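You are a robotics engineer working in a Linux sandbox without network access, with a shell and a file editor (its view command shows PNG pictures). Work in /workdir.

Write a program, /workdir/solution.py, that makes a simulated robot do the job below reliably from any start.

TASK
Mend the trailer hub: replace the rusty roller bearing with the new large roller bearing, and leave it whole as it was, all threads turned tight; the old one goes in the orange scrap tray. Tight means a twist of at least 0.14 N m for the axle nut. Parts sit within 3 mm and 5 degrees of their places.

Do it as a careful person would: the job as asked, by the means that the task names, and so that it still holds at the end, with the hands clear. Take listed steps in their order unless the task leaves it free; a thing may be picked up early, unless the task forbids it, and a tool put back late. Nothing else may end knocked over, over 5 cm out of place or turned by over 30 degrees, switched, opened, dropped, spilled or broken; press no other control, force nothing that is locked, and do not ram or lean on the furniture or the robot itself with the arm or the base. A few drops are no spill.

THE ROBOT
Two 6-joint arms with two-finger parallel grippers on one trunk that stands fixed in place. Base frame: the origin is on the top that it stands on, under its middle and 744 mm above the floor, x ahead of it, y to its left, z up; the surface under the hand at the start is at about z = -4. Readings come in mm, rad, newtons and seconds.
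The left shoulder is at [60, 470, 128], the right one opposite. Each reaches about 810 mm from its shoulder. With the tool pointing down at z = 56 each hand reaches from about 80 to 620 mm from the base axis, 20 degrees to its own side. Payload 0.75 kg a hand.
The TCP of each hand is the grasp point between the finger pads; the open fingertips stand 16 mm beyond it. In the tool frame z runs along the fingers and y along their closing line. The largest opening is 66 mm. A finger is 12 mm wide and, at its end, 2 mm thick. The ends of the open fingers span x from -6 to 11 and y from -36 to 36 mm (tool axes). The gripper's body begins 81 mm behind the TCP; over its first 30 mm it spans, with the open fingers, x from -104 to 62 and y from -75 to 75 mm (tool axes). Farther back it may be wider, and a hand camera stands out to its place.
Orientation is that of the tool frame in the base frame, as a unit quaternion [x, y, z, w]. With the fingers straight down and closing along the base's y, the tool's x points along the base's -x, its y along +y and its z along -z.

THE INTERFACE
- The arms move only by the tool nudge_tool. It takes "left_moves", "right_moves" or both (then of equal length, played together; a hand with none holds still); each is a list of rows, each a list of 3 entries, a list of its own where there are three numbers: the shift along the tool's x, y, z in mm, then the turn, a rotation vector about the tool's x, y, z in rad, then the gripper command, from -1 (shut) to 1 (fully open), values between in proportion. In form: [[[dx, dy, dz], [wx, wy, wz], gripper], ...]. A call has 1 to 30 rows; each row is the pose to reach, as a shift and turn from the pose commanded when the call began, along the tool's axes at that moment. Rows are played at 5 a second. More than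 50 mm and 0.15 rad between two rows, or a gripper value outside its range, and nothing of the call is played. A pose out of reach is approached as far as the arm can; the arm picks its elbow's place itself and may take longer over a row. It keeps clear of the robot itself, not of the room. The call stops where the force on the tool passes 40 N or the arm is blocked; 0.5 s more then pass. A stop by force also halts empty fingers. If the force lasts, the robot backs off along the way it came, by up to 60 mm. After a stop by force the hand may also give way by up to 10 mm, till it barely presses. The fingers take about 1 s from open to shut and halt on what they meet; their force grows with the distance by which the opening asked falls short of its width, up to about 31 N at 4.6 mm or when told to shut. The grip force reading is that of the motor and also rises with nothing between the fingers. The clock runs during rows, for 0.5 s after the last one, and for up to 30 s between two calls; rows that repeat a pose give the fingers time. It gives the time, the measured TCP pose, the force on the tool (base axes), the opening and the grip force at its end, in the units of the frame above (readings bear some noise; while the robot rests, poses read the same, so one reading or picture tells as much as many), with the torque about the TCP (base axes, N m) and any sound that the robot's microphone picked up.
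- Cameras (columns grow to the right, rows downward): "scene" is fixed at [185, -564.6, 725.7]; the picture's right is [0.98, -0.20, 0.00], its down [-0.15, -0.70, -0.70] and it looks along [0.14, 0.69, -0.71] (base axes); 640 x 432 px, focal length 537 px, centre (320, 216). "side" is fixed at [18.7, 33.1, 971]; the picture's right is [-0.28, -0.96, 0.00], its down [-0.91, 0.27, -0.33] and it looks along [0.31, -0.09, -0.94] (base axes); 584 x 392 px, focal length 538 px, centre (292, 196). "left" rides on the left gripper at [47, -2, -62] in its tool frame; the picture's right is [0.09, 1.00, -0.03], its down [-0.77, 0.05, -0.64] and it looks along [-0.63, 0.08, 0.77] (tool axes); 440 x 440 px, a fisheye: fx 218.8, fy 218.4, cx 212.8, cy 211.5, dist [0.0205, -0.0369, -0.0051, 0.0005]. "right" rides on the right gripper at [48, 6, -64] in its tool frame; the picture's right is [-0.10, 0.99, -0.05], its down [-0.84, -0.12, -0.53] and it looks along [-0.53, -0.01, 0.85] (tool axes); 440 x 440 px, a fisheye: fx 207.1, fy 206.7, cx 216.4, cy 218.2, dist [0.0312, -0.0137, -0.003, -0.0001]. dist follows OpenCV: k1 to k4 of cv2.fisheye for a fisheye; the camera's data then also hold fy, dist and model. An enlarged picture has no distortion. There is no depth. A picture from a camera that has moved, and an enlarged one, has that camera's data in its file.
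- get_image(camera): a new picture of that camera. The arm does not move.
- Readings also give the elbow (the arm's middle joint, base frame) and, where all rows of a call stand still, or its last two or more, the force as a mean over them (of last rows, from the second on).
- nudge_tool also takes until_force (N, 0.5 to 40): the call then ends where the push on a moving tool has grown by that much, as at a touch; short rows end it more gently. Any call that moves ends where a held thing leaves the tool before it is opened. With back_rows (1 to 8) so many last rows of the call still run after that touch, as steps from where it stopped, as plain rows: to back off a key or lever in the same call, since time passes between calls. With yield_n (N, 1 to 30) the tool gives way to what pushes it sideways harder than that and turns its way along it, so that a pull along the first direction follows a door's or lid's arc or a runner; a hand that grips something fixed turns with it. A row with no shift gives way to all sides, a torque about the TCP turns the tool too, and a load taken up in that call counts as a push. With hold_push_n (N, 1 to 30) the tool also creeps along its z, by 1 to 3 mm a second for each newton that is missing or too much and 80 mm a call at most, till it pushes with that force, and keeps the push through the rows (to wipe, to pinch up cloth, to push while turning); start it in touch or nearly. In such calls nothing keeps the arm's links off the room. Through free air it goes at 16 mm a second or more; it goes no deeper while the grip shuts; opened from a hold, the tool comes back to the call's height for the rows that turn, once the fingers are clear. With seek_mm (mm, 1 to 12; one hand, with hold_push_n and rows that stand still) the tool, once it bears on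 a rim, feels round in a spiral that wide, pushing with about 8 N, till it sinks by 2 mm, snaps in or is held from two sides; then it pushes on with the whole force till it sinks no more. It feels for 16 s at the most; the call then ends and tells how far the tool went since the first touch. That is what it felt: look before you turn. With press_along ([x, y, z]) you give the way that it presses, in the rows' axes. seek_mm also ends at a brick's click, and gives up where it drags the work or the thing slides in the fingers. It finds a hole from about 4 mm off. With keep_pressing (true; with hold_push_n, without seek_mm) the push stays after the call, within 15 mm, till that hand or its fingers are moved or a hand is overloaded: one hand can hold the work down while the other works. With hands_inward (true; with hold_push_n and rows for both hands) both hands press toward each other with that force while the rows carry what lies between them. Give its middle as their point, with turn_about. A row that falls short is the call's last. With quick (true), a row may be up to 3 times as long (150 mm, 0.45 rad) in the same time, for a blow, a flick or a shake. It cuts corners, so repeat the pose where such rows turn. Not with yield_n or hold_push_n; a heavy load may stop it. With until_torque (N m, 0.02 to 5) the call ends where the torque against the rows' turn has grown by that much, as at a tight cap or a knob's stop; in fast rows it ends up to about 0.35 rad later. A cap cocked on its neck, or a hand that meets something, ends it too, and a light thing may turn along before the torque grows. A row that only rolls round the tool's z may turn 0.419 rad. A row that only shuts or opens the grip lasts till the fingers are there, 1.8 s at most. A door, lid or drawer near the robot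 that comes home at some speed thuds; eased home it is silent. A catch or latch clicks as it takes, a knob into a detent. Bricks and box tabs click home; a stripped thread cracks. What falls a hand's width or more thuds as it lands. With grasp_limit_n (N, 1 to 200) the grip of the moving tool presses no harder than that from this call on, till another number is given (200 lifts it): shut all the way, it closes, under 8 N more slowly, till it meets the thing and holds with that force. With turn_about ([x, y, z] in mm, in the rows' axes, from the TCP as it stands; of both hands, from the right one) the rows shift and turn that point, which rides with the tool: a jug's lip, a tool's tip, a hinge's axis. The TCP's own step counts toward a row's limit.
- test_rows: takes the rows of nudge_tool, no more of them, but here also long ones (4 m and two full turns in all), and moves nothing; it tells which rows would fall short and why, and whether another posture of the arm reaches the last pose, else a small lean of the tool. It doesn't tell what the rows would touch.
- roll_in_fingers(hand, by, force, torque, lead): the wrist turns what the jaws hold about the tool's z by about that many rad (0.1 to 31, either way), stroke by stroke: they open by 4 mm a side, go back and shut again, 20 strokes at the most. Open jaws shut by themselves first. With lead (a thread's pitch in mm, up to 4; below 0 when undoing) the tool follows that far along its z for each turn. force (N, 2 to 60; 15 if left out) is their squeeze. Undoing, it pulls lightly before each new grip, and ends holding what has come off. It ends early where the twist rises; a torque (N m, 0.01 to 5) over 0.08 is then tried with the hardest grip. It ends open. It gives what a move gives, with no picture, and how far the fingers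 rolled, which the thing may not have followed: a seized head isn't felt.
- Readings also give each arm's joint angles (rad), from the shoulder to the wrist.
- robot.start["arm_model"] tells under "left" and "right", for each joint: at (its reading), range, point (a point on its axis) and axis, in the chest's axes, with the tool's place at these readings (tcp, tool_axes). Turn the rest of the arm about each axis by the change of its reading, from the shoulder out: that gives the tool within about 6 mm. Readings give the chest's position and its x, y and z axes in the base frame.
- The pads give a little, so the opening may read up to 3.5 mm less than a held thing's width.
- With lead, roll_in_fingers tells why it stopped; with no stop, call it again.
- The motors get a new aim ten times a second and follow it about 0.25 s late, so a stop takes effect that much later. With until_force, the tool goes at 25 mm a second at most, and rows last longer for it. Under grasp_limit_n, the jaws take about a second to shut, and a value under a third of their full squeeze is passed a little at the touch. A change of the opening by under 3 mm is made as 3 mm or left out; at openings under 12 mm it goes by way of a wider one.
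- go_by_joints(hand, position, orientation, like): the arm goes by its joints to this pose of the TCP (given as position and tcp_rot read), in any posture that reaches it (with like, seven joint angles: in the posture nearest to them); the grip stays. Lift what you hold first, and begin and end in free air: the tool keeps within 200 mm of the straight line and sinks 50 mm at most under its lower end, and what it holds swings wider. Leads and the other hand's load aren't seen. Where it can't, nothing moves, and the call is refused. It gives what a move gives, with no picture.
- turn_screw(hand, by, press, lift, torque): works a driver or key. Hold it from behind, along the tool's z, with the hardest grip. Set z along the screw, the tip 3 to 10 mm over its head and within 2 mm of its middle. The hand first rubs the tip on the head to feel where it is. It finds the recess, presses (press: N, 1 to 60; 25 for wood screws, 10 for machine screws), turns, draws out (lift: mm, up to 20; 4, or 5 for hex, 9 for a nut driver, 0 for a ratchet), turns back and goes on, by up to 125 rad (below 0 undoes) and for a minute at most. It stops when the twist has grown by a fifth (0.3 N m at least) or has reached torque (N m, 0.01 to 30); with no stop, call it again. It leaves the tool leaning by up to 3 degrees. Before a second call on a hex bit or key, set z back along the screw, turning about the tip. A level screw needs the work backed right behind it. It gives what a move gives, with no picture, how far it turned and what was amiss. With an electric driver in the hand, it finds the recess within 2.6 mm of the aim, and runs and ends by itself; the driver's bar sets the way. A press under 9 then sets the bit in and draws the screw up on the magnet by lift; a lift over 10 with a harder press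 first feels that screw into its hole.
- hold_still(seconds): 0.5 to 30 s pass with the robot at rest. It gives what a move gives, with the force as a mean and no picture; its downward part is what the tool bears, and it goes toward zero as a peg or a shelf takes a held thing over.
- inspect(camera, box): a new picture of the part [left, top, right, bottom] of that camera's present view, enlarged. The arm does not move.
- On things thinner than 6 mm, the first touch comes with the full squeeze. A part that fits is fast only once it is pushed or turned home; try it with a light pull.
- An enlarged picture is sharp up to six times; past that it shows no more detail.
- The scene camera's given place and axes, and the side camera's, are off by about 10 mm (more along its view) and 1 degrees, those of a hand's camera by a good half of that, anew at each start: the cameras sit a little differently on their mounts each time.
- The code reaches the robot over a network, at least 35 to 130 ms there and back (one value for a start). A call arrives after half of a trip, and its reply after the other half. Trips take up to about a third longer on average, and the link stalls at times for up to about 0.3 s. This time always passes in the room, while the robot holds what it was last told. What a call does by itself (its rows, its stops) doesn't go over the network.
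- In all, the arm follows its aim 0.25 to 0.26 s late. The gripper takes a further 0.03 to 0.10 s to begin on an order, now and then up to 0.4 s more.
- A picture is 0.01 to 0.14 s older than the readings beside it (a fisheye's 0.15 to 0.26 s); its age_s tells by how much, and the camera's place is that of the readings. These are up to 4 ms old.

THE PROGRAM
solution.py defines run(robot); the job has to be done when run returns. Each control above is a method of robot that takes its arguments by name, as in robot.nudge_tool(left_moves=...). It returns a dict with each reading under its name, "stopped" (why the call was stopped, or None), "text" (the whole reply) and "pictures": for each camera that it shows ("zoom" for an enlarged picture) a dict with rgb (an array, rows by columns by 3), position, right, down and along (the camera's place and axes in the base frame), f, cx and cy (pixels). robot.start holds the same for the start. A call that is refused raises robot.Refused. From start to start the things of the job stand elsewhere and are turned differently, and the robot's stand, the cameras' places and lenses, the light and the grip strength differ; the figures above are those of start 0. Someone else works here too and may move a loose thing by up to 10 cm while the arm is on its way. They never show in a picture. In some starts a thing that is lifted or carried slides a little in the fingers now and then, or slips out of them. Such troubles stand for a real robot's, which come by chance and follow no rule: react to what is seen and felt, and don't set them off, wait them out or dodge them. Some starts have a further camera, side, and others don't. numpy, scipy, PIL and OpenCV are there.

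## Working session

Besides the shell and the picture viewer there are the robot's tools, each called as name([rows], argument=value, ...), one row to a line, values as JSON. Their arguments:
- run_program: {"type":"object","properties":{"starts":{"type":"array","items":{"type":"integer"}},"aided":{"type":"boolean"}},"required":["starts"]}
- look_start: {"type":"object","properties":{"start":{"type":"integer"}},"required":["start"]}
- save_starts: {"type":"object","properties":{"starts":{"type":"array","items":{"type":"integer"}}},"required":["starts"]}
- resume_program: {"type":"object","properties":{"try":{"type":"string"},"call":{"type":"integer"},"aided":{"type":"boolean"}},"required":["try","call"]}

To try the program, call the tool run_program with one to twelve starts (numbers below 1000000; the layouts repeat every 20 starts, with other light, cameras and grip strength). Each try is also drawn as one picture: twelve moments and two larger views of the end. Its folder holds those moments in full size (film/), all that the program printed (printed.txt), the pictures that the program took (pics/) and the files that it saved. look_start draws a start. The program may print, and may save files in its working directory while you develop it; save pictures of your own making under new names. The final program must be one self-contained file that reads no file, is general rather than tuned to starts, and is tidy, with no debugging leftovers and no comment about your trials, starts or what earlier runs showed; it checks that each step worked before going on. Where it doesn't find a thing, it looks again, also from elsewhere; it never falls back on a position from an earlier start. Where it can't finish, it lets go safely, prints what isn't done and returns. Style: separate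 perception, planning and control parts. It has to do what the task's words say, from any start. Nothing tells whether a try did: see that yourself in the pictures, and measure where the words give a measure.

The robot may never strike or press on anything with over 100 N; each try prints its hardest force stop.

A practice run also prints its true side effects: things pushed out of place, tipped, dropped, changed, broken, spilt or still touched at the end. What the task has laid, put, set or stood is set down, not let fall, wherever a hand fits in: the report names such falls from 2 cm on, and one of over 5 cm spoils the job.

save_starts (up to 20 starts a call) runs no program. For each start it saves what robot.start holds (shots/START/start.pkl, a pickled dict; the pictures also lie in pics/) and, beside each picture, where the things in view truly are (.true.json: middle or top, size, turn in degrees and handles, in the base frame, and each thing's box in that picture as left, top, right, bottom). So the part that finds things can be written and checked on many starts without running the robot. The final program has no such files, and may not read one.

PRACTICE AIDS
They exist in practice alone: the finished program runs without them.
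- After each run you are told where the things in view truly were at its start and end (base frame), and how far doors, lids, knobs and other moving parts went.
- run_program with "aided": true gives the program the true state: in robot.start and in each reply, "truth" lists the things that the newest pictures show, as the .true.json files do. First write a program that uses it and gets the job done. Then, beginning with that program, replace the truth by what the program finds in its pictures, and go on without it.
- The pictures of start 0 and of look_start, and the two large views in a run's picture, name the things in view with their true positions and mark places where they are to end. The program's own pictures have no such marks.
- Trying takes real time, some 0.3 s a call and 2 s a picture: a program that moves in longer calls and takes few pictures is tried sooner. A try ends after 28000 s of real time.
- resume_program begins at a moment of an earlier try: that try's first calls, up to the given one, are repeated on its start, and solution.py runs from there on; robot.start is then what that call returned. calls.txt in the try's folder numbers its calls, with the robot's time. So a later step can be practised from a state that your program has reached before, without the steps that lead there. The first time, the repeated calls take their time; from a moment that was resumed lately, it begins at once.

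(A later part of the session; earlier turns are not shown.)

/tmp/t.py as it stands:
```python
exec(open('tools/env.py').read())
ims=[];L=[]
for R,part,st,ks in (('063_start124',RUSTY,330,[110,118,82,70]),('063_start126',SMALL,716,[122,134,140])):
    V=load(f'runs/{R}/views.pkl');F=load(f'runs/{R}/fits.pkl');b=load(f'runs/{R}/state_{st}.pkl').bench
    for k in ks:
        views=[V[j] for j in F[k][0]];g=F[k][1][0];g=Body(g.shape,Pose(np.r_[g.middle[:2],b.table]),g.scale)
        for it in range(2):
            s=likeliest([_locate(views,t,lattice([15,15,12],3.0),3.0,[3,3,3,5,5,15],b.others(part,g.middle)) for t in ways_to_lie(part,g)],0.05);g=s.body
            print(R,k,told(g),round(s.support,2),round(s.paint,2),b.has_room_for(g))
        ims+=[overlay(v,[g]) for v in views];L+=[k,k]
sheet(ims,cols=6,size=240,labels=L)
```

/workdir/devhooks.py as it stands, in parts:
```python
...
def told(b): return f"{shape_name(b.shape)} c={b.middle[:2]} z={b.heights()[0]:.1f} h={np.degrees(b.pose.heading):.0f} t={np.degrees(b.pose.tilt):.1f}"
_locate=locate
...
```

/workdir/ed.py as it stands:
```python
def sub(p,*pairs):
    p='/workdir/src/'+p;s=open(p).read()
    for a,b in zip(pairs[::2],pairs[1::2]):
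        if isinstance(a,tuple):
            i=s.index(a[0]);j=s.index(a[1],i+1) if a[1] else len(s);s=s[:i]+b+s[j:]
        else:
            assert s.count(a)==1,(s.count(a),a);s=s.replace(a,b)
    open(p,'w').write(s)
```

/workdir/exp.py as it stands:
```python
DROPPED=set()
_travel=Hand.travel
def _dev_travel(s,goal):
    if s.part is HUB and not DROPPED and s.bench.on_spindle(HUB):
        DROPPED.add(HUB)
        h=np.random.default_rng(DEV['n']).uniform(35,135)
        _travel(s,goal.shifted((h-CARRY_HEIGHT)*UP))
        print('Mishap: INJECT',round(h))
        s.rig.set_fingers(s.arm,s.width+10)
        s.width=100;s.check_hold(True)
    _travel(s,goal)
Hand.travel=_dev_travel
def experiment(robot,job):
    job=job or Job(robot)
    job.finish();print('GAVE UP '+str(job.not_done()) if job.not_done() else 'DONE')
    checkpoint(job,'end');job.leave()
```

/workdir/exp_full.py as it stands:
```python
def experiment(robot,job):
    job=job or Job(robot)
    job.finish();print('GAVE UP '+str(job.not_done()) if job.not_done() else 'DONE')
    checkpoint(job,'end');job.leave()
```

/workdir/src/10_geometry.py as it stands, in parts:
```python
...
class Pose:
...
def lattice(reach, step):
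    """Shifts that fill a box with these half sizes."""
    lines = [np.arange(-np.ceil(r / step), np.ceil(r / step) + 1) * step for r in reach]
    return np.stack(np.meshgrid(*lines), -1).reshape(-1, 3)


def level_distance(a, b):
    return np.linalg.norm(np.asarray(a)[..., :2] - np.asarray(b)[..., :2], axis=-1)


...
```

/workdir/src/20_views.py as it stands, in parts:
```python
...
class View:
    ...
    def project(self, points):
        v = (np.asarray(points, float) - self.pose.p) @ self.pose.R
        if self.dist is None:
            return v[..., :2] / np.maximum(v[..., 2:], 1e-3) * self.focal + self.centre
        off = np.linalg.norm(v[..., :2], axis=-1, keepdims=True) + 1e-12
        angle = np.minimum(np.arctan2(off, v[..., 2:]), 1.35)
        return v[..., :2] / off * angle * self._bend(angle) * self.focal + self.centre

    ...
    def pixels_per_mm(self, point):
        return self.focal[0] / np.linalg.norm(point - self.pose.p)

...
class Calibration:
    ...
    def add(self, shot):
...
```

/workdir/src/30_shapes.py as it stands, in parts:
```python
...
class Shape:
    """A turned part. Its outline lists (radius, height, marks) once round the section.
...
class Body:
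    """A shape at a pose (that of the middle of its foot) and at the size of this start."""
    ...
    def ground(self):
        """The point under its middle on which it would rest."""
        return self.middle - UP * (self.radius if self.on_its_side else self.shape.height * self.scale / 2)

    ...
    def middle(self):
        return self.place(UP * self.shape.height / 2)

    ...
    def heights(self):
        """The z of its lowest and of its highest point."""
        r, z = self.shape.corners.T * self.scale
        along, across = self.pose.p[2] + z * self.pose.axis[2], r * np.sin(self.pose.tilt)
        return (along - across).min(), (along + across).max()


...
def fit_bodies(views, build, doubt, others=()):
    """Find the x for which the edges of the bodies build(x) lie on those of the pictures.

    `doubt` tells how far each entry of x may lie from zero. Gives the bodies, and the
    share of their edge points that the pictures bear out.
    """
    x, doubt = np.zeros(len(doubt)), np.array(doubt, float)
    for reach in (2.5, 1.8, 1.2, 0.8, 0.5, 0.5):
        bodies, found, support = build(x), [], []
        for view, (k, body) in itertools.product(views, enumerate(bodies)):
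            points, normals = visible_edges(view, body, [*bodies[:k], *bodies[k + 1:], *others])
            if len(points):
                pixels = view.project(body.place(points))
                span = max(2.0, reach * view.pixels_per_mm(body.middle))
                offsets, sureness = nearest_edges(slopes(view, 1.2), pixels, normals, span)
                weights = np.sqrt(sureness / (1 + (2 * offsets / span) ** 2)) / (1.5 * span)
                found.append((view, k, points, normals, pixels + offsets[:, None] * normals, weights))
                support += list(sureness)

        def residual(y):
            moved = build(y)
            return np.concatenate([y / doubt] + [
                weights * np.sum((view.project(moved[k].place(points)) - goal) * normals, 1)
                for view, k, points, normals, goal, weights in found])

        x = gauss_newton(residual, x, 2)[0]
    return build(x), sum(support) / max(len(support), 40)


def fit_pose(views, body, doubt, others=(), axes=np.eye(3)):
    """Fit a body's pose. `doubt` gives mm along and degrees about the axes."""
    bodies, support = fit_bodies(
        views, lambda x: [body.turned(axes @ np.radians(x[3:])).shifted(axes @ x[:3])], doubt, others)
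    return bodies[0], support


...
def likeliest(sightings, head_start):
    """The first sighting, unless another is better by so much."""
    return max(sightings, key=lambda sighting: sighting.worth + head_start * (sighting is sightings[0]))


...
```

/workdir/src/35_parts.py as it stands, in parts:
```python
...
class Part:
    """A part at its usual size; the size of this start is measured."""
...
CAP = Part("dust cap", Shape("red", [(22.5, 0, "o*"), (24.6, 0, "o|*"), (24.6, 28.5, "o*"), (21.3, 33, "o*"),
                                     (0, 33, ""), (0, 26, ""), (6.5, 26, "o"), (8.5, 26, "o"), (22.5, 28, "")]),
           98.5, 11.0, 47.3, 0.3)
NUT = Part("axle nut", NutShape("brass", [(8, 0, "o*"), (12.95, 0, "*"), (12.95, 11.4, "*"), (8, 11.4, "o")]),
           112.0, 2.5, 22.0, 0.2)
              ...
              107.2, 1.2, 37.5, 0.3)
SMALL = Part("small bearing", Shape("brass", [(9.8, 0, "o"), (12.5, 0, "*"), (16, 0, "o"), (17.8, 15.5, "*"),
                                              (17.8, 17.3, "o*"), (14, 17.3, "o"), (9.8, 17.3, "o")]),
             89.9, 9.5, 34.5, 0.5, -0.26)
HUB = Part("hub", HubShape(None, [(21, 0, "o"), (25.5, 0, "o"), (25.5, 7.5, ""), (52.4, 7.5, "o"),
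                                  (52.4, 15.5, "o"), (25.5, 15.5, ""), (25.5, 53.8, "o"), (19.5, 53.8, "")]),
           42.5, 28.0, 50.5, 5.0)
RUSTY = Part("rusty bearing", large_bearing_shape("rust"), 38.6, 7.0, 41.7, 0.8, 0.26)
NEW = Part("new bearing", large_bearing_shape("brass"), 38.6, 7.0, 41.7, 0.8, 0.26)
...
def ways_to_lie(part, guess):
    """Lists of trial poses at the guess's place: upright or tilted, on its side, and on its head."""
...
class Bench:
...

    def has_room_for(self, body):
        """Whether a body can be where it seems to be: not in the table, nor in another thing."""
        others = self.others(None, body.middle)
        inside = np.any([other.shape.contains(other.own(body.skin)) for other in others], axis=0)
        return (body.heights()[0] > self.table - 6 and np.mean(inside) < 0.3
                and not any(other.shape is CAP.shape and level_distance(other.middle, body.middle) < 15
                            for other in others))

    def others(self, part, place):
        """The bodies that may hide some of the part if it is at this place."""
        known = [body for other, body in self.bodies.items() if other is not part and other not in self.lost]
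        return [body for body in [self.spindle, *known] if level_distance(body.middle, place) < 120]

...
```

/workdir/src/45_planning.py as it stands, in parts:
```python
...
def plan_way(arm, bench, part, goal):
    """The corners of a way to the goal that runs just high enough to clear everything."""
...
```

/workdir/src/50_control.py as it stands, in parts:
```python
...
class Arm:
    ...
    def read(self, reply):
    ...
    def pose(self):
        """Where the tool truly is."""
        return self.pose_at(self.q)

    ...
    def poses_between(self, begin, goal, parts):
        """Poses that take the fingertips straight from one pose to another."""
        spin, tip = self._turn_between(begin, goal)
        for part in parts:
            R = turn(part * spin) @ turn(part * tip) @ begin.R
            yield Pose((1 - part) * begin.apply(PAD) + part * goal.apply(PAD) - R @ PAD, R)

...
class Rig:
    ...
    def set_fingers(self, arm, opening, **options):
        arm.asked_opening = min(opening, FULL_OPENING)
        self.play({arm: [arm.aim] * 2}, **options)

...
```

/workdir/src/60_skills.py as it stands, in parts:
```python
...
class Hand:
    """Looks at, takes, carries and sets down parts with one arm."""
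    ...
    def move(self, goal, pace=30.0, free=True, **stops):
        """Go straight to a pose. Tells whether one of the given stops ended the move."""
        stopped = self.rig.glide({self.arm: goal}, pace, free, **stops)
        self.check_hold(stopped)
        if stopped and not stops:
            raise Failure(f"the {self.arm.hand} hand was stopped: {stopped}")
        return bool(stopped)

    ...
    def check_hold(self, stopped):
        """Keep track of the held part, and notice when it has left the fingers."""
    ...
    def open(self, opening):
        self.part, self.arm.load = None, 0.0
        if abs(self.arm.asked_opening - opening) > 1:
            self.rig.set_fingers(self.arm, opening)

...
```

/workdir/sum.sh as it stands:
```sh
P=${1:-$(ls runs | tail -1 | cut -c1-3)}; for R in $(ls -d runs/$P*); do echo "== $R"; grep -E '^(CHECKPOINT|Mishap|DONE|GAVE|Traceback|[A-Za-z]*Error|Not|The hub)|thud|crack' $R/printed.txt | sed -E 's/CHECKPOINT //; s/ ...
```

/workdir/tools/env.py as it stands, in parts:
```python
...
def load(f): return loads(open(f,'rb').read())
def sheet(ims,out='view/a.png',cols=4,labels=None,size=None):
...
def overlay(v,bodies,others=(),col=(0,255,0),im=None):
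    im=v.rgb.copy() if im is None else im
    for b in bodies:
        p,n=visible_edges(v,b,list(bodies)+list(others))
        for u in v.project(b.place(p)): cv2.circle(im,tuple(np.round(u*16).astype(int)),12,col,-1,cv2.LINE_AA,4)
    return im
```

View /workdir/view/a.png

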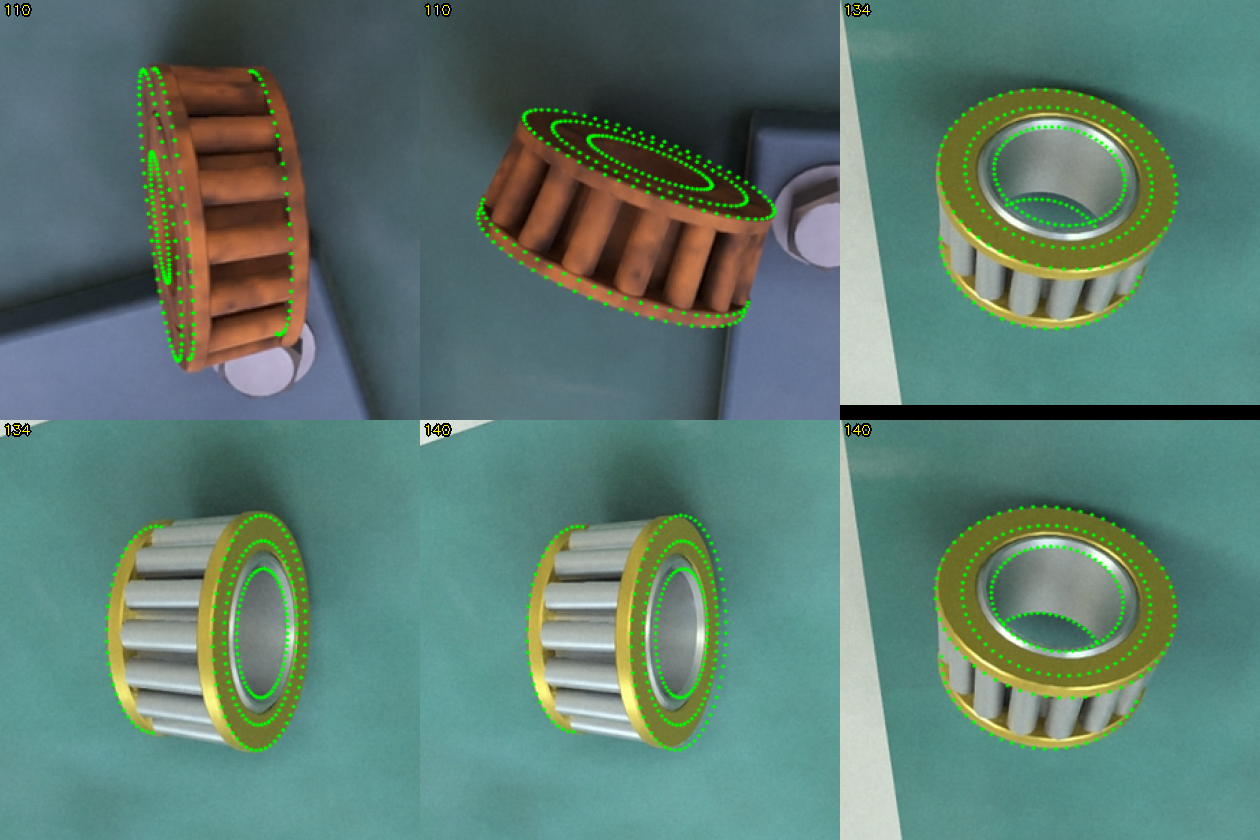

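```bash
cd /workdir && cat > /tmp/t3.py <<'E'
exec(open('tools/env.py').read())
np.set_printoptions(precision=2)
def small(p):
    rb,rt,h,t,ri,rh,rib=p
    return Shape("brass",[(rh,0,"o"),(rib,0,"o*"),(rb,0,"o*"),(rb,t,"o"),(rt,h-t,"o*"),(rt,h,"o*"),(ri,h,"o"),(rh,h,"o")])
R='063_start126';V=load(f'runs/{R}/views.pkl');F=load(f'runs/{R}/fits.pkl');b=load(f'runs/{R}/state_716.pkl').bench
sets=[]
for k in (134,140,122):
    views=[V[j] for j in F[k][0]];g=F[k][1][0];g=Body(g.shape,Pose(np.r_[g.middle[:2],b.table]),g.scale)
    sets.append([views,likeliest([_locate(views,t,lattice([15,15,12],3.0),3.0,[3,3,3,5,5,15]) for t in ways_to_lie(SMALL,g)[1:3]],0.0).body,[]])
sets.append([[V[j] for j in F[114][0]],F[114][1][0],[]]);sets.append([[V[j] for j in F[120][0]],F[120][1][0],[]])
sets.append([[V[j] for j in F[80][0]],F[80][1][0],[load(f'runs/{R}/state_507.pkl').bench.bodies[HUB]]])
def score(p,keep=False):
    S=small(p);out=[]
    for s in sets:
        g,sup=fit_pose(s[0],Body(S,s[1].pose,s[1].scale),[3,3,3,5,5,15],s[2]);out.append(sup)
        if keep: s[1]=g
    return np.array(out)
p=np.array([16,17.8,16.6,1.9,11.9,10.2,11.9]);print(score(p,1));best=score(p,1).mean()
for step in (0.4,0.25):
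  for i in range(len(p)):
    for d in (step,-step):
        while True:
            q=p.copy();q[i]+=d;s=score(q).mean()
            if s>best+0.002: p=q;best=max(s,score(p,1).mean())
            else: break
  print(p,score(p,1))
for s in sets: print(told(s[1]))
ims=[]
for views,h,o in sets:
    v=views[-1];u=v.project(h.middle).astype(int);r=int(27*v.pixels_per_mm(h.middle));ims.append(overlay(v,[h],o)[max(u[1]-r,0):u[1]+r,max(u[0]-r,0):u[0]+r])
sheet(ims,cols=3,size=330)
E
time python3 /tmp/t3.py
```

```text
[0.84 0.85 0.78 0.9  0.96 0.88]
[16.  17.8 16.2  1.5 11.9 10.2 11.9] [0.86 0.86 0.86 0.93 0.96 0.91]
[16.  17.8 16.2  1.5 11.9 10.2 11.9] [0.86 0.86 0.86 0.93 0.96 0.91]
spindle c=[248.18  25.13] z=-1.9 h=27 t=74.6
spindle c=[248.31  25.4 ] z=-1.9 h=27 t=74.6
spindle c=[248.1   25.48] z=-1.4 h=27 t=74.6
spindle c=[210.42  49.18] z=-1.9 h=-172 t=179.9
spindle c=[210.4   48.87] z=-1.3 h=-175 t=178.9
spindle c=[138.03 128.36] z=38.5 h=18 t=31.7
real	0m22.647s
user	0m20.874s
sys	0m1.598s
```

View /workdir/view/a.png

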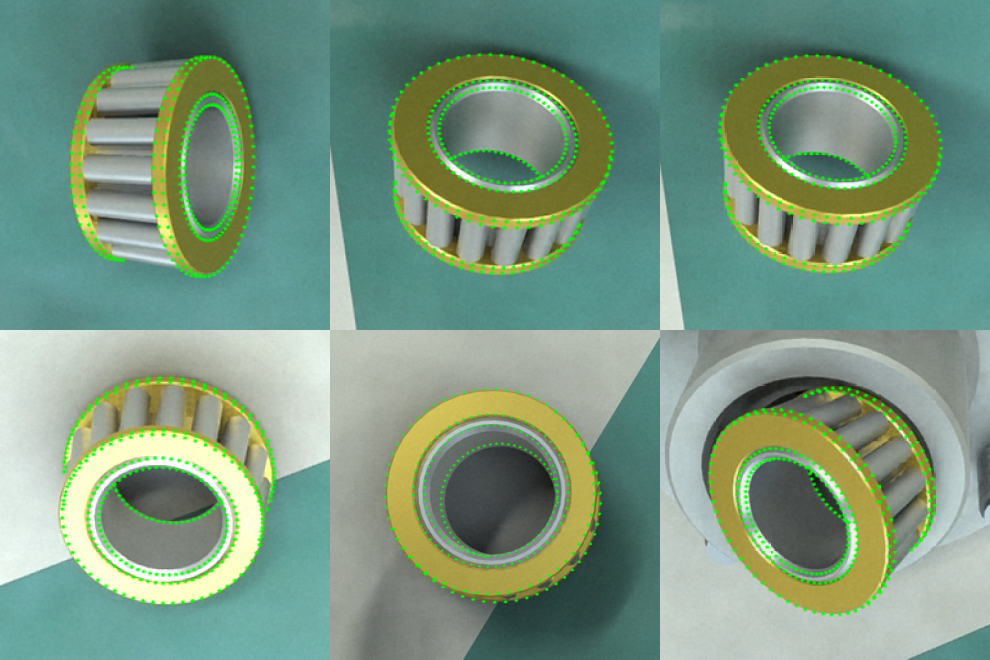

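```bash
cd /workdir && cat > /tmp/t4.py <<'E'
exec(open('tools/env.py').read())
np.set_printoptions(precision=2)
def large(p):
    rb,rt,h,t,ri,rh,rib=p
    return Shape("brass",[(rh,0,"o"),(rib,0,"o*"),(rb,0,"o*"),(rb,t,"o"),(rt,h-t,"o*"),(rt,h,"o*"),(ri,h,"o"),(rh,h,"o")])
sets=[]
R='063_start124';V=load(f'runs/{R}/views.pkl');F=load(f'runs/{R}/fits.pkl');b=load(f'runs/{R}/state_330.pkl').bench
views=[V[j] for j in F[110][0]];g=F[110][1][0];g=Body(g.shape,Pose(np.r_[g.middle[:2],b.table]),g.scale)
sets.append([views,likeliest([_locate(views,t,lattice([15,15,12],3.0),3.0,[3,3,3,5,5,15]) for t in ways_to_lie(RUSTY,g)[1:3]],0.0).body,b.table])
for R in '061_start80 061_start83 061_start85 061_start89 063_start122 063_start125'.split():
    V=load(f'runs/{R}/views.pkl');F=load(f'runs/{R}/fits.pkl');b=load(f'runs/{R}/state_69.pkl').bench;got=set()
    for ks,bs,s in F:
        g=bs[0];key=(g.shape.paint,g.fallen)
        if g.shape in(NEW.shape,RUSTY.shape) and s>0.7 and key not in got and g.middle[2]<b.table+10:
            got.add(key);sets.append([[V[j] for j in ks],g,b.table])
def score(p,keep=False,S=None):
    S=S or large(p);out=[]
    for s in sets:
        g,sup=fit_pose(s[0],Body(S,s[1].pose,s[1].scale),[3,3,3,5,5,15]);out.append(sup)
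        if keep: s[1]=g
    return np.array(out)
print([round(np.degrees(s[1].pose.tilt)) for s in sets])
print('old',score(None,1,NEW.shape));print(np.array([s[1].heights()[0]-s[2] for s in sets]))
p=np.array([21.7,19.8,16,1.6,15.4,9.8,15.4]);print(score(p,1));best=score(p,1).mean()
for step in (0.4,0.25):
  for i in range(len(p)):
    for d in (step,-step):
        while True:
            q=p.copy();q[i]+=d;s=score(q).mean()
            if s>best+0.002: p=q;best=max(s,score(p,1).mean())
            else: break
  print(p,score(p,1))
print(np.array([s[1].heights()[0]-s[2] for s in sets]))
ims=[]
for views,h,o in sets[:10]:
    v=views[-1];u=v.project(h.middle).astype(int);r=int(28*v.pixels_per_mm(h.middle));ims.append(overlay(v,[h])[max(u[1]-r,0):u[1]+r,max(u[0]-r,0):u[0]+r])
sheet(ims,cols=5,size=280)
E
time python3 /tmp/t4.py
```

```text
[105, 2, 1, 180, 2, 1, 178, 2, 1, 179, 2, 178, 2, 1, 2, 1]
old [0.59 0.92 0.9  0.9  0.93 0.9  0.86 0.93 0.93 0.89 0.93 0.86 0.92 0.88 0.93 0.94]
[-2.2   0.27 -0.44  0.7   0.71 -0.68  0.03 -0.37 -0.46  0.12  0.42  0.48 -0.92 -0.63 -0.23  0.06]
[0.57 0.91 0.89 0.87 0.9  0.9  0.89 0.91 0.91 0.89 0.91 0.89 0.9  0.86 0.91 0.92]
[21.3 19.4 16.   0.  15.4  9.8 15.4] [0.7  0.96 0.91 0.91 0.96 0.92 0.93 0.96 0.93 0.92 0.96 0.93 0.94 0.89 0.94 0.94]
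[21.3  19.65 16.    0.   15.4   9.8  15.4 ] [0.71 0.96 0.92 0.9  0.96 0.92 0.92 0.96 0.93 0.92 0.97 0.94 0.95 0.9  0.94 0.94]
[ 1.51  0.5   1.24  1.55  0.87  0.78  0.66 -0.39  1.67  0.57  0.55  0.85 -0.52  1.37 -0.26  2.12]
real	0m35.880s
user	0m34.565s
sys	0m1.139s
```

View /workdir/view/a.png

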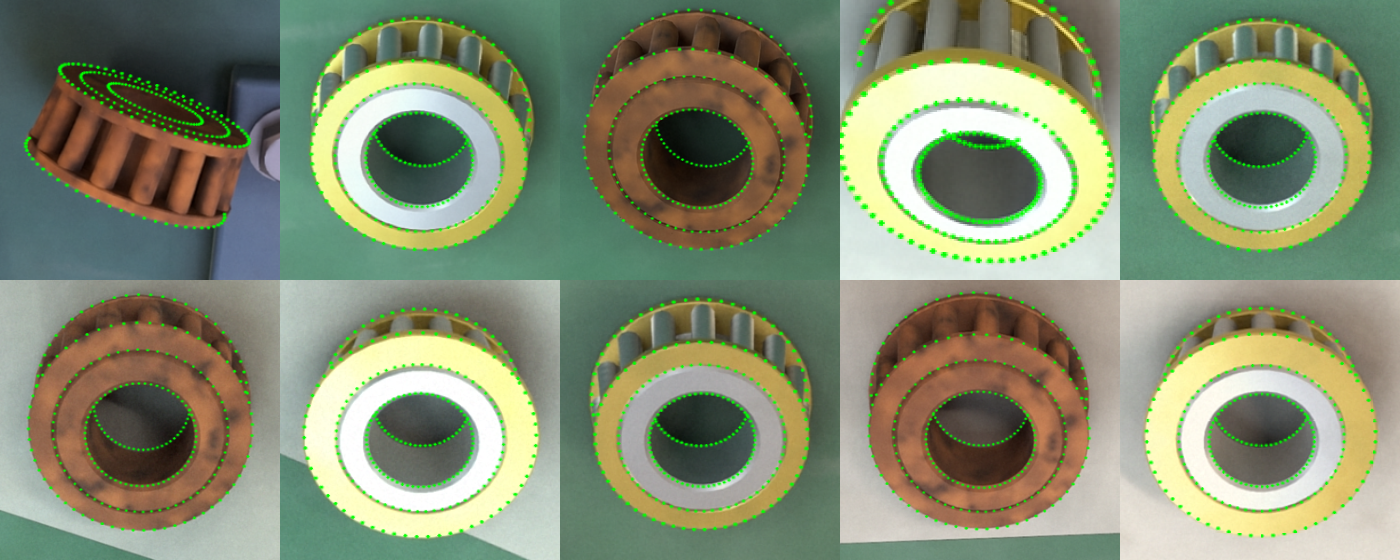

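```bash
cd /workdir && cat > /tmp/e.py <<'E'
from ed import sub
sub('35_parts.py',
('SMALL = Part(','HUB = Part('),
'''SMALL = Part("small bearing", Shape("brass", [(10.2, 0, "o"), (11.9, 0, "o*"), (16, 0, "o*"), (16, 1.6, "o"),
                                              (17.8, 14.8, "o*"), (17.8, 16.4, "o*"), (11.9, 16.4, "o"),
                                              (10.2, 16.4, "o")]),
             90.5, 9.0, 34.5, 0.5, -0.26)
''',
('    def has_room_for','    def others'),
'''    def has_room_for(self, body):
        """Whether a body can be where it seems to be: not in the table, nor in the tray's wall."""
        to_wall = np.linalg.norm(self.tray.skin - body.middle, axis=1).min()
        return body.heights()[0] > self.table - 6 and (body.shape is not RUSTY.shape or to_wall > 7)

''')
sub('30_shapes.py',"sum(support) / max(len(support), 40)","sum(support) / max(len(support), 90 * len(views))")
E
PYTHONPATH=. python3 /tmp/e.py && python3 /tmp/t.py && cat > exp_anydrop.py <<'E'
DROPS={}
_travel=Hand.travel
def _dev_travel(s,goal):
    if not DROPS:
        rng=np.random.default_rng(int(abs(s.bench.table)*1e5));DROPS['rng']=rng
        for k in rng.choice(5,2,replace=False): DROPS[(CAP,NUT,HUB,RUSTY,NEW)[k]]=1
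        print('Mishap: PLAN',[p.name for p in DROPS if p!='rng'])
    if s.part and DROPS.get(s.part):
        DROPS[s.part]=0;rng=DROPS['rng']
        way=[s.arm.pose]+plan_way(s.arm,s.bench,s.part,goal)
        lengths=np.array([np.linalg.norm(a.p-b.p) for a,b in zip(way,way[1:])])
        k=rng.choice(len(lengths),p=lengths/lengths.sum())
        for pose in way[1:k+1]: s.move(pose,20.0)
        s.move(next(s.arm.poses_between(way[k],way[k+1],[rng.uniform(0.05,0.95)])),20.0)
        b=s.bench.bodies[s.part];print('Mishap: INJECT',round(b.ground[2]),'off',round(level_distance(b.middle,s.bench.spindle.pose.p)))
        s.rig.set_fingers(s.arm,s.width+10)
        s.width=100;s.check_hold(True)
    _travel(s,goal)
Hand.travel=_dev_travel
E
cat exp_anydrop.py exp_full.py > exp.py && python3 build.py exp.py
```

```text
063_start124 110 rusty bearing c=[264.7  73.5] z=-2.9 h=116 t=104.8 0.58 0.71 True
063_start124 110 rusty bearing c=[264.5  73.6] z=-2.5 h=115 t=105.0 0.6 0.73 True
063_start124 118 rusty bearing c=[245.9 147.5] z=-9.7 h=-4 t=16.8 0.4 0.55 False
063_start124 118 rusty bearing c=[246.1 147.6] z=-9.0 h=-4 t=14.9 0.37 0.45 False
063_start124 82 rusty bearing c=[327.5  27.9] z=5.9 h=-180 t=178.5 0.23 0.0 True
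063_start124 82 rusty bearing c=[332.9  30.8] z=6.0 h=-4 t=17.0 0.32 0.0 True
063_start124 70 rusty bearing c=[430.7 204.4] z=-7.0 h=-1 t=58.8 0.51 0.77 False
063_start124 70 rusty bearing c=[431. 204.] z=-7.4 h=-1 t=58.8 0.5 0.76 False
063_start126 122 small bearing c=[248.1  25.4] z=-1.5 h=27 t=74.7 0.85 0.93 True
063_start126 122 small bearing c=[248.1  25.4] z=-1.5 h=27 t=74.6 0.85 0.93 True
063_start126 134 small bearing c=[248.2  25. ] z=-2.1 h=27 t=74.4 0.86 0.95 True
063_start126 134 small bearing c=[248.2  25.1] z=-2.1 h=27 t=74.5 0.86 0.95 True
063_start126 140 small bearing c=[248.4  25.3] z=-2.0 h=27 t=74.5 0.86 0.94 True
063_start126 140 small bearing c=[248.4  25.3] z=-2.0 h=27 t=74.5 0.86 0.94 True
107450 bytes
```

run_program(starts=[140,141,142,143,144,145,146,147], aided=true)

```text
start 140: the program ran to its end; ended at 1094 s after 508 calls; force stops 0; side effects: none; picture: runs/064_start140/film.png
truly, at the start (base frame, mm): large roller bearing middle [280.0, -205.0, 4.0], turned 168.0 degrees; trailer hub middle [348.0, -7.0, 67.0], turned -84.0 degrees; dust cap middle [348.0, -7.0, 114.0], turned -84.0 degrees; scrap top [368.0, 259.0, 0.0], turned -74.0 degrees; orange scrap tray middle [368.0, 259.0, 10.0], turned -74.0 degrees; trailer hub leaflet middle [585.0, 35.0, 127.0], turned -82.0 degrees; orange blade fuse middle [319.0, -362.0, 19.0], turned -135.0 degrees; green blade fuse middle [349.0, -392.0, 19.0], turned -135.0 degrees; green blade fuse middle [278.0, -404.0, 19.0], turned -135.0 degrees; yellow blade fuse middle [308.0, -434.0, 19.0], turned -135.0 degrees; orange blade fuse middle [379.0, -421.0, 19.0], turned -135.0 degrees; fuse stand middle [343.0, -428.0, 5.0], turned -135.0 degrees
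truly, at the end (base frame, mm): large roller bearing middle [280.0, -205.0, 4.0], turned 168.0 degrees; trailer hub middle [147.0, -82.0, 23.0], turned -85.0 degrees; small roller bearing middle [147.0, -82.0, 53.0], turned -85.0 degrees; axle washer middle [147.0, -82.0, 64.0], turned -85.0 degrees; axle nut middle [282.0, -123.0, 2.0], turned 168.0 degrees; dust cap middle [374.0, -111.0, 13.0], turned -93.0 degrees; rusty roller bearing middle [163.0, 41.0, 4.0], turned -115.0 degrees; scrap top [368.0, 259.0, 0.0], turned -74.0 degrees; green blade fuse middle [278.0, -404.0, 19.0], turned -135.0 degrees; orange blade fuse middle [319.0, -362.0, 19.0], turned -135.0 degrees; yellow blade fuse middle [308.0, -434.0, 19.0], turned -135.0 degrees; green blade fuse middle [349.0, -392.0, 19.0], turned -135.0 degrees; red blade fuse middle [338.0, -463.0, 19.0], turned -135.0 degrees; orange blade fuse middle [379.0, -421.0, 19.0], turned -135.0 degrees; fuse stand middle [343.0, -428.0, 5.0], turned -135.0 degrees; yellow blade fuse middle [367.0, -493.0, 19.0], turned -135.0 degrees

start 141: the program ran to its end; ended at 1997 s after 1219 calls; force stops 0; side effects: hb nut was dropped, not set down; picture: runs/064_start141/film.png
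truly, at the start (base frame, mm): large roller bearing middle [334.0, -152.0, 4.0], turned 0.0 degrees; trailer hub middle [372.0, 106.0, 66.0], turned -97.0 degrees; dust cap middle [372.0, 106.0, 111.0], turned -97.0 degrees; scrap top [409.0, 323.0, 0.0], turned -84.0 degrees; orange scrap tray middle [409.0, 323.0, 10.0], turned -84.0 degrees; orange blade fuse middle [199.0, -275.0, 21.0], turned -110.0 degrees; green blade fuse middle [241.0, -290.0, 21.0], turned -110.0 degrees; orange blade fuse middle [283.0, -305.0, 21.0], turned -110.0 degrees; blue blade fuse middle [325.0, -320.0, 21.0], turned -110.0 degrees; fuse stand middle [251.0, -327.0, 6.0], turned -110.0 degrees; trailer hub leaflet middle [591.0, 67.0, 125.0], turned -96.0 degrees; green blade fuse middle [178.0, -334.0, 21.0], turned -110.0 degrees; yellow blade fuse middle [220.0, -349.0, 21.0], turned -110.0 degrees; red blade fuse middle [262.0, -364.0, 21.0], turned -110.0 degrees; yellow blade fuse middle [304.0, -379.0, 21.0], turned -110.0 degrees
truly, at the end (base frame, mm): large roller bearing middle [372.0, 106.0, 42.0], turned 32.0 degrees; trailer hub middle [372.0, 107.0, 66.0], turned -97.0 degrees; small roller bearing middle [372.0, 107.0, 94.0], turned -94.0 degrees; axle washer middle [309.0, 224.0, -1.0], turned -154.0 degrees; axle nut middle [184.0, 22.0, 2.0], turned -20.0 degrees; dust cap middle [299.0, 301.0, 13.0], turned -57.0 degrees; rusty roller bearing middle [409.0, 324.0, 8.0], turned -67.0 degrees; scrap top [409.0, 323.0, 0.0], turned -84.0 degrees; red blade fuse middle [262.0, -364.0, 21.0], turned -110.0 degrees; yellow blade fuse middle [220.0, -349.0, 21.0], turned -110.0 degrees; yellow blade fuse middle [304.0, -379.0, 21.0], turned -110.0 degrees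; orange blade fuse middle [283.0, -305.0, 21.0], turned -110.0 degrees; green blade fuse middle [241.0, -290.0, 21.0], turned -110.0 degrees; green blade fuse middle [178.0, -334.0, 21.0], turned -110.0 degrees; blue blade fuse middle [325.0, -320.0, 21.0], turned -110.0 degrees; fuse stand middle [251.0, -327.0, 6.0], turned -110.0 degrees

start 142: the program ran to its end; ended at 1435 s after 754 calls; force stops 0; side effects: none; picture: runs/064_start142/film.png
truly, at the start (base frame, mm): large roller bearing middle [308.0, -179.0, 6.0], turned -121.0 degrees; trailer hub middle [326.0, -60.0, 67.0], turned -85.0 degrees; dust cap middle [326.0, -60.0, 111.0], turned -85.0 degrees; scrap top [371.0, 103.0, 2.0], turned -116.0 degrees; orange scrap tray middle [371.0, 103.0, 13.0], turned -116.0 degrees; trailer hub leaflet middle [575.0, -111.0, 123.0], turned -83.0 degrees; blue blade fuse middle [351.0, -463.0, 25.0], turned -68.0 degrees; orange blade fuse middle [307.0, -480.0, 25.0], turned -68.0 degrees; green blade fuse middle [263.0, -498.0, 25.0], turned -68.0 degrees; orange blade fuse middle [219.0, -515.0, 25.0], turned -68.0 degrees; yellow blade fuse middle [376.0, -525.0, 25.0], turned -68.0 degrees; fuse stand middle [297.0, -520.0, 9.0], turned -68.0 degrees; red blade fuse middle [331.0, -542.0, 25.0], turned -68.0 degrees; yellow blade fuse middle [287.0, -560.0, 25.0], turned -68.0 degrees; green blade fuse middle [243.0, -577.0, 25.0], turned -68.0 degrees
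truly, at the end (base frame, mm):

start 143: the program ran to its end; ended at 1143 s after 642 calls; force stops 0; side effects: none; picture: runs/064_start143/film.png
truly, at the start (base frame, mm): large roller bearing middle [226.0, -174.0, 7.0], turned -15.0 degrees; trailer hub middle [332.0, -76.0, 71.0], turned -94.0 degrees; dust cap middle [332.0, -76.0, 118.0], turned -94.0 degrees; scrap top [312.0, 167.0, 3.0], turned -109.0 degrees; orange scrap tray middle [312.0, 167.0, 13.0], turned -109.0 degrees; trailer hub leaflet middle [511.0, -171.0, 124.0], turned -88.0 degrees; orange blade fuse middle [295.0, -464.0, 24.0], turned -90.0 degrees; green blade fuse middle [250.0, -464.0, 24.0], turned -90.0 degrees; blue blade fuse middle [339.0, -465.0, 24.0], turned -90.0 degrees; orange blade fuse middle [206.0, -464.0, 24.0], turned -90.0 degrees; fuse stand middle [272.0, -496.0, 9.0], turned -90.0 degrees; red blade fuse middle [294.0, -527.0, 24.0], turned -90.0 degrees; yellow blade fuse middle [250.0, -527.0, 24.0], turned -90.0 degrees; yellow blade fuse middle [339.0, -527.0, 24.0], turned -90.0 degrees; green blade fuse middle [205.0, -527.0, 24.0], turned -90.0 degrees
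truly, at the end (base frame, mm): large roller bearing middle [332.0, -76.0, 47.0], turned 3.0 degrees; trailer hub middle [332.0, -76.0, 71.0], turned -94.0 degrees; dust cap middle [332.0, -76.0, 118.0], turned -104.0 degrees; rusty roller bearing middle [312.0, 167.0, 11.0], turned -91.0 degrees; scrap top [312.0, 167.0, 3.0], turned -109.0 degrees; green blade fuse middle [250.0, -464.0, 24.0], turned -90.0 degrees; orange blade fuse middle [206.0, -464.0, 24.0], turned -90.0 degrees; orange blade fuse middle [295.0, -464.0, 24.0], turned -90.0 degrees; blue blade fuse middle [339.0, -465.0, 24.0], turned -90.0 degrees; yellow blade fuse middle [250.0, -527.0, 24.0], turned -90.0 degrees; fuse stand middle [272.0, -496.0, 9.0], turned -90.0 degrees; green blade fuse middle [205.0, -527.0, 24.0], turned -90.0 degrees; red blade fuse middle [294.0, -527.0, 24.0], turned -90.0 degrees; yellow blade fuse middle [339.0, -527.0, 24.0], turned -90.0 degrees; orange scrap tray middle [312.0, 167.0, 13.0], turned -109.0 degrees; trailer hub leaflet middle [511.0, -171.0, 124.0], turned -88.0 degrees

start 144: the program ran to its end; ended at 1227 s after 726 calls; force stops 0; side effects: hb rusty was dropped, not set down; picture: runs/064_start144/film.png
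truly, at the start (base frame, mm): large roller bearing middle [408.0, -186.0, 8.0], turned 11.0 degrees; trailer hub middle [332.0, 28.0, 68.0], turned -91.0 degrees; dust cap middle [332.0, 28.0, 113.0], turned -91.0 degrees; scrap top [380.0, 231.0, 4.0], turned -91.0 degrees; orange scrap tray middle [380.0, 231.0, 15.0], turned -91.0 degrees; trailer hub leaflet middle [550.0, -51.0, 130.0], turned -89.0 degrees; orange blade fuse middle [252.0, -303.0, 26.0], turned -107.0 degrees; green blade fuse middle [296.0, -317.0, 26.0], turned -107.0 degrees; orange blade fuse middle [340.0, -330.0, 26.0], turned -107.0 degrees; blue blade fuse middle [385.0, -344.0, 26.0], turned -107.0 degrees; fuse stand middle [309.0, -355.0, 10.0], turned -107.0 degrees; green blade fuse middle [233.0, -366.0, 26.0], turned -107.0 degrees; yellow blade fuse middle [277.0, -379.0, 26.0], turned -107.0 degrees; red blade fuse middle [321.0, -393.0, 26.0], turned -107.0 degrees; yellow blade fuse middle [366.0, -406.0, 26.0], turned -107.0 degrees
truly, at the end (base frame, mm): large roller bearing middle [332.0, 28.0, 45.0], turned -30.0 degrees; trailer hub middle [332.0, 28.0, 68.0], turned -91.0 degrees; dust cap middle [332.0, 28.0, 113.0], turned -91.0 degrees; rusty roller bearing middle [412.0, 166.0, 20.0], turned 173.0 degrees; scrap top [380.0, 236.0, 4.0], turned -92.0 degrees; green blade fuse middle [233.0, -366.0, 26.0], turned -107.0 degrees; yellow blade fuse middle [277.0, -379.0, 26.0], turned -107.0 degrees; orange blade fuse middle [252.0, -303.0, 26.0], turned -107.0 degrees; green blade fuse middle [296.0, -317.0, 26.0], turned -107.0 degrees; red blade fuse middle [321.0, -393.0, 26.0], turned -107.0 degrees; orange blade fuse middle [340.0, -330.0, 26.0],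 turned -107.0 degrees; fuse stand middle [309.0, -355.0, 10.0], turned -107.0 degrees; yellow blade fuse middle [366.0, -406.0, 26.0], turned -107.0 degrees; blue blade fuse middle [385.0, -344.0, 26.0], turned -107.0 degrees; orange scrap tray middle [380.0, 236.0, 15.0], turned -92.0 degrees; fuse block leaflet middle [550.0, -592.0, 130.0], turned -81.0 degrees

start 145: the program ran to its end; ended at 1201 s after 597 calls; force stops 0; side effects: none; picture: runs/064_start145/film.png
truly, at the start (base frame, mm): large roller bearing middle [241.0, -108.0, 6.0], turned 22.0 degrees; trailer hub middle [341.0, -11.0, 69.0], turned -87.0 degrees; dust cap middle [341.0, -11.0, 116.0], turned -87.0 degrees; scrap top [327.0, 224.0, 2.0], turned -55.0 degrees; orange scrap tray middle [327.0, 224.0, 12.0], turned -55.0 degrees; trailer hub leaflet middle [576.0, 71.0, 121.0], turned -80.0 degrees; orange blade fuse middle [265.0, -361.0, 21.0], turned -132.0 degrees; green blade fuse middle [296.0, -389.0, 21.0], turned -132.0 degrees; green blade fuse middle [226.0, -405.0, 21.0], turned -132.0 degrees; orange blade fuse middle [327.0, -417.0, 21.0], turned -132.0 degrees; yellow blade fuse middle [257.0, -433.0, 21.0], turned -132.0 degrees; fuse stand middle [292.0, -425.0, 7.0], turned -132.0 degrees; blue blade fuse middle [358.0, -444.0, 21.0], turned -132.0 degrees
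truly, at the end (base frame, mm): large roller bearing middle [241.0, -108.0, 6.0], turned 22.0 degrees; trailer hub middle [341.0, -11.0, 69.0], turned -87.0 degrees; small roller bearing middle [341.0, -11.0, 99.0], turned -87.0 degrees; axle washer middle [342.0, -10.0, 110.0], turned -87.0 degrees; axle nut middle [341.0, -11.0, 119.0], turned -87.0 degrees; dust cap middle [66.0, 60.0, 15.0], turned -101.0 degrees; scrap top [327.0, 224.0, 2.0], turned -55.0 degrees; orange blade fuse middle [265.0, -361.0, 21.0], turned -132.0 degrees; green blade fuse middle [296.0, -389.0, 21.0], turned -132.0 degrees; green blade fuse middle [226.0, -405.0, 21.0], turned -132.0 degrees; yellow blade fuse middle [257.0, -433.0, 21.0], turned -132.0 degrees; orange blade fuse middle [327.0, -417.0, 21.0], turned -132.0 degrees; fuse stand middle [292.0, -425.0, 7.0], turned -132.0 degrees; red blade fuse middle [288.0, -460.0, 21.0], turned -132.0 degrees; blue blade fuse middle [358.0, -444.0, 21.0], turned -132.0 degrees; yellow blade fuse middle [319.0, -488.0, 21.0], turned -132.0 degrees

start 146: the program ran to its end; ended at 1176 s after 676 calls; force stops 0; side effects: none; picture: runs/064_start146/film.png
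truly, at the start (base frame, mm): large roller bearing middle [417.0, -128.0, 6.0], turned 87.0 degrees; trailer hub middle [369.0, 106.0, 65.0], turned -97.0 degrees; dust cap middle [369.0, 106.0, 109.0], turned -97.0 degrees; scrap top [349.0, 326.0, 1.0], turned -112.0 degrees; orange scrap tray middle [349.0, 326.0, 12.0], turned -112.0 degrees; orange blade fuse middle [271.0, -303.0, 22.0], turned -93.0 degrees; blue blade fuse middle [315.0, -305.0, 22.0], turned -93.0 degrees; green blade fuse middle [227.0, -300.0, 22.0], turned -93.0 degrees; orange blade fuse middle [183.0, -298.0, 22.0], turned -93.0 degrees; trailer hub leaflet middle [622.0, 126.0, 127.0], turned -98.0 degrees; fuse stand middle [248.0, -333.0, 8.0], turned -93.0 degrees; red blade fuse middle [268.0, -365.0, 22.0], turned -93.0 degrees; yellow blade fuse middle [312.0, -367.0, 22.0], turned -93.0 degrees; yellow blade fuse middle [224.0, -363.0, 22.0], turned -93.0 degrees; green blade fuse middle [180.0, -361.0, 22.0], turned -93.0 degrees
truly, at the end (base frame, mm): large roller bearing middle [369.0, 106.0, 43.0], turned 124.0 degrees; trailer hub middle [369.0, 105.0, 65.0], turned -97.0 degrees; dust cap middle [369.0, 106.0, 109.0], turned -120.0 degrees; rusty roller bearing middle [349.0, 326.0, 9.0], turned -73.0 degrees; scrap top [349.0, 326.0, 1.0], turned -112.0 degrees; red blade fuse middle [268.0, -365.0, 22.0], turned -93.0 degrees; yellow blade fuse middle [224.0, -363.0, 22.0], turned -93.0 degrees; yellow blade fuse middle [312.0, -367.0, 22.0], turned -93.0 degrees; orange blade fuse middle [271.0, -303.0, 22.0], turned -93.0 degrees; green blade fuse middle [180.0, -361.0, 22.0], turned -93.0 degrees; green blade fuse middle [227.0, -300.0, 22.0], turned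 -93.0 degrees; blue blade fuse middle [315.0, -305.0, 22.0], turned -93.0 degrees; orange blade fuse middle [183.0, -298.0, 22.0], turned -93.0 degrees; fuse stand middle [248.0, -333.0, 8.0], turned -93.0 degrees; orange scrap tray middle [349.0, 326.0, 12.0], turned -112.0 degrees; fuse block leaflet middle [503.0, -605.0, 127.0], turned -107.0 degrees

start 147: the program ran to its end; ended at 1453 s after 809 calls; force stops 1, the hardest at 50 N; side effects: none; picture: runs/064_start147/film.png
truly, at the start (base frame, mm): large roller bearing middle [245.0, -210.0, 5.0], turned 31.0 degrees; trailer hub middle [329.0, -68.0, 66.0], turned -88.0 degrees; dust cap middle [329.0, -68.0, 111.0], turned -88.0 degrees; scrap top [300.0, 138.0, 1.0], turned -68.0 degrees; orange scrap tray middle [300.0, 138.0, 12.0], turned -68.0 degrees; trailer hub leaflet middle [530.0, -129.0, 127.0], turned -89.0 degrees; blue blade fuse middle [350.0, -506.0, 21.0], turned -84.0 degrees; orange blade fuse middle [308.0, -510.0, 21.0], turned -84.0 degrees; green blade fuse middle [266.0, -515.0, 21.0], turned -84.0 degrees; orange blade fuse middle [224.0, -520.0, 21.0], turned -84.0 degrees
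truly, at the end (base frame, mm): trailer hub middle [329.0, -67.0, 66.0], turned -89.0 degrees; dust cap middle [329.0, -68.0, 111.0], turned -25.0 degrees; rusty roller bearing middle [300.0, 139.0, 9.0], turned 1.0 degrees; scrap top [300.0, 138.0, 1.0], turned -68.0 degrees; green blade fuse middle [266.0, -515.0, 21.0], turned -84.0 degrees; orange blade fuse middle [308.0, -510.0, 21.0], turned -84.0 degrees; orange blade fuse middle [224.0, -520.0, 21.0], turned -84.0 degrees; blue blade fuse middle [350.0, -506.0, 21.0], turned -84.0 degrees; fuse stand middle [290.0, -542.0, 7.0], turned -84.0 degrees; yellow blade fuse middle [273.0, -574.0, 21.0], turned -84.0 degrees; red blade fuse middle [315.0, -570.0, 21.0], turned -84.0 degrees; green blade fuse middle [230.0, -579.0, 21.0], turned -84.0 degrees; yellow blade fuse middle [357.0, -565.0, 21.0], turned -84.0 degrees; orange scrap tray middle [300.0, 138.0, 12.0], turned -68.0 degrees; trailer hub leaflet middle [530.0, -129.0, 127.0], turned -89.0 degrees
```

```bash
cd /workdir && bash sum.sh | cut -c1-800
```

```text
== runs/064_start140
69 find new;!PLAN ['new', 'cap'];76 - cap;!INJECT 136 off 8;[103]thud;!cap slipped;105 find cap;187 - nut;310 - hub;343 - rusty;!rusty gone;388 find rusty;398 scrap rusty;!rusty gone;405 find rusty;415 scrap rusty;!rusty gone;422 find rusty;432 scrap rusty;!rusty gone;439 find rusty;449 scrap rusty;!rusty gone;456 find rusty;466 scrap rusty;!rusty gone;473 find rusty;483 scrap rusty;!rusty gone;490 find rusty;500 scrap rusty;!rusty gone;GAVE UP ['the new is not fitted', 'the hub is not fitted', 'the small bearing is not fitte;507 end;
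== runs/064_start141
69 find new;!PLAN ['nut', 'hub'];77 - cap;118 - nut;!INJECT 138 off 208;[181]thud;!nut slipped;183 find nut;190 - hub;!INJECT 145 off 119;[211]thud;!hub slipped;213 find hub;219 - rusty;252 + new;!new slipped;296 find new;305 + new;353 + hub;!washer gone;358 find washer;497 + hub;553 + washer;!washer gone;557 find washer;882 + washer;!washer gone;886 find washer;917 + washer;!washer gone;921 find washer;952 + washer;!washer gone;956 find washer;1112 + washer;!washer gone;1116 find washer;1147 + washer;!washer gone;1151 find washer;1213 + washer;!washer gone;GAVE UP ['the washer is not fitted', 'the nut is not fitted', 'the dust cap is not fitted';1217 end;
== runs/064_start142
69 find new;!PLAN ['cap', 'rusty'];76 - cap;!INJECT 54 off 210;!cap slipped;117 find cap;130 - nut;231 - hub;263 - rusty;!INJECT 135 off 24;!rusty slipped;286 find rusty;344 scrap rusty;!rusty gone;388 find rusty;416 scrap rusty;454 + new;499 + hub;556 + nut;691 + cap;748 check_tray rusty;DONE;753 end;
== runs/064_start143
69 find new;!PLAN ['nut', 'hub'];75 - cap;121 - nut;!INJECT 146 off 103;[209]thud;!nut slipped;211 find nut;224 - hub;!INJECT 149 off 122;[242]thud;!hub slipped;244 find hub;250 - rusty;!rusty gone;289 find rusty;310 scrap rusty;340 + new;391 + hub;457 turn_up nut;483 find nut;489 + nut;597 + cap;636 check_tray rusty;DONE;641 end;
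== runs/064_start144
69 find new;!PLAN ['rusty', 'new bearing'];77 - cap;118 - nut;221 - hub;248 - rusty;!INJECT 141 off 12;[267]thud;!rusty slipped;269 find rusty;330 scrap rusty;!rusty gone;339 find rusty;351 + new;!INJECT 41 off 189;!new slipped;370 find new;377 + new;457 + hub;522 + nut;646 + cap;703 check_tray rusty;707 scrap rusty;!left hand cannot get at the rusty.;710 scrap rusty;!left hand cannot get at the rusty.;713 scrap rusty;!left hand cannot get at the rusty.;716 scrap rusty;!left hand cannot get at the rusty.;719 scrap rusty;!left hand cannot get at the rusty.;722 scrap rusty;!left hand cannot get at the rusty.;GAVE UP ['the rusty is not in the tray'];725 end;
== runs/064_start145
69 find new;!PLAN ['new', 'cap'];75 - cap;!INJECT 140 off 82;[109]thud;!cap slipped;111 find cap;!cap is not to be found.;GAVE UP ['the new is not fitted', 'the hub is not fitted', 'the small bearing is not fitte;596 end;
== runs/064_start146
69 find new;!PLAN ['cap', 'axle nut'];77 - cap;!INJECT 139 off 180;[107]thud;!cap slipped;109 find cap;128 - nut;!INJECT 113 off 131;[231]thud;!nut slipped;233 find nut;240 - hub;276 - rusty;308 + new;406 + hub;480 + nut;607 + cap;671 check_tray rusty;DONE;675 end;
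== runs/064_start147
69 find new;!PLAN ['new', 'nut'];75 - cap;122 - nut;!INJECT 135 off 47;!nut slipped;209 find nut;285 - hub;314 - rusty;383 + new;!INJECT 140 off 64;[402]thud;!new slipped;404 find new;423 + new;464 + hub;524 turn_up nut;!fingers missed the nut.;548 find nut;558 turn_up nut;!something is under the right hand.;571 turn_up nut;598 find nut;604 + nut;731 + cap;!cap gone;735 find cap;753 + cap;803 check_tray rusty;DONE;808 end;
```

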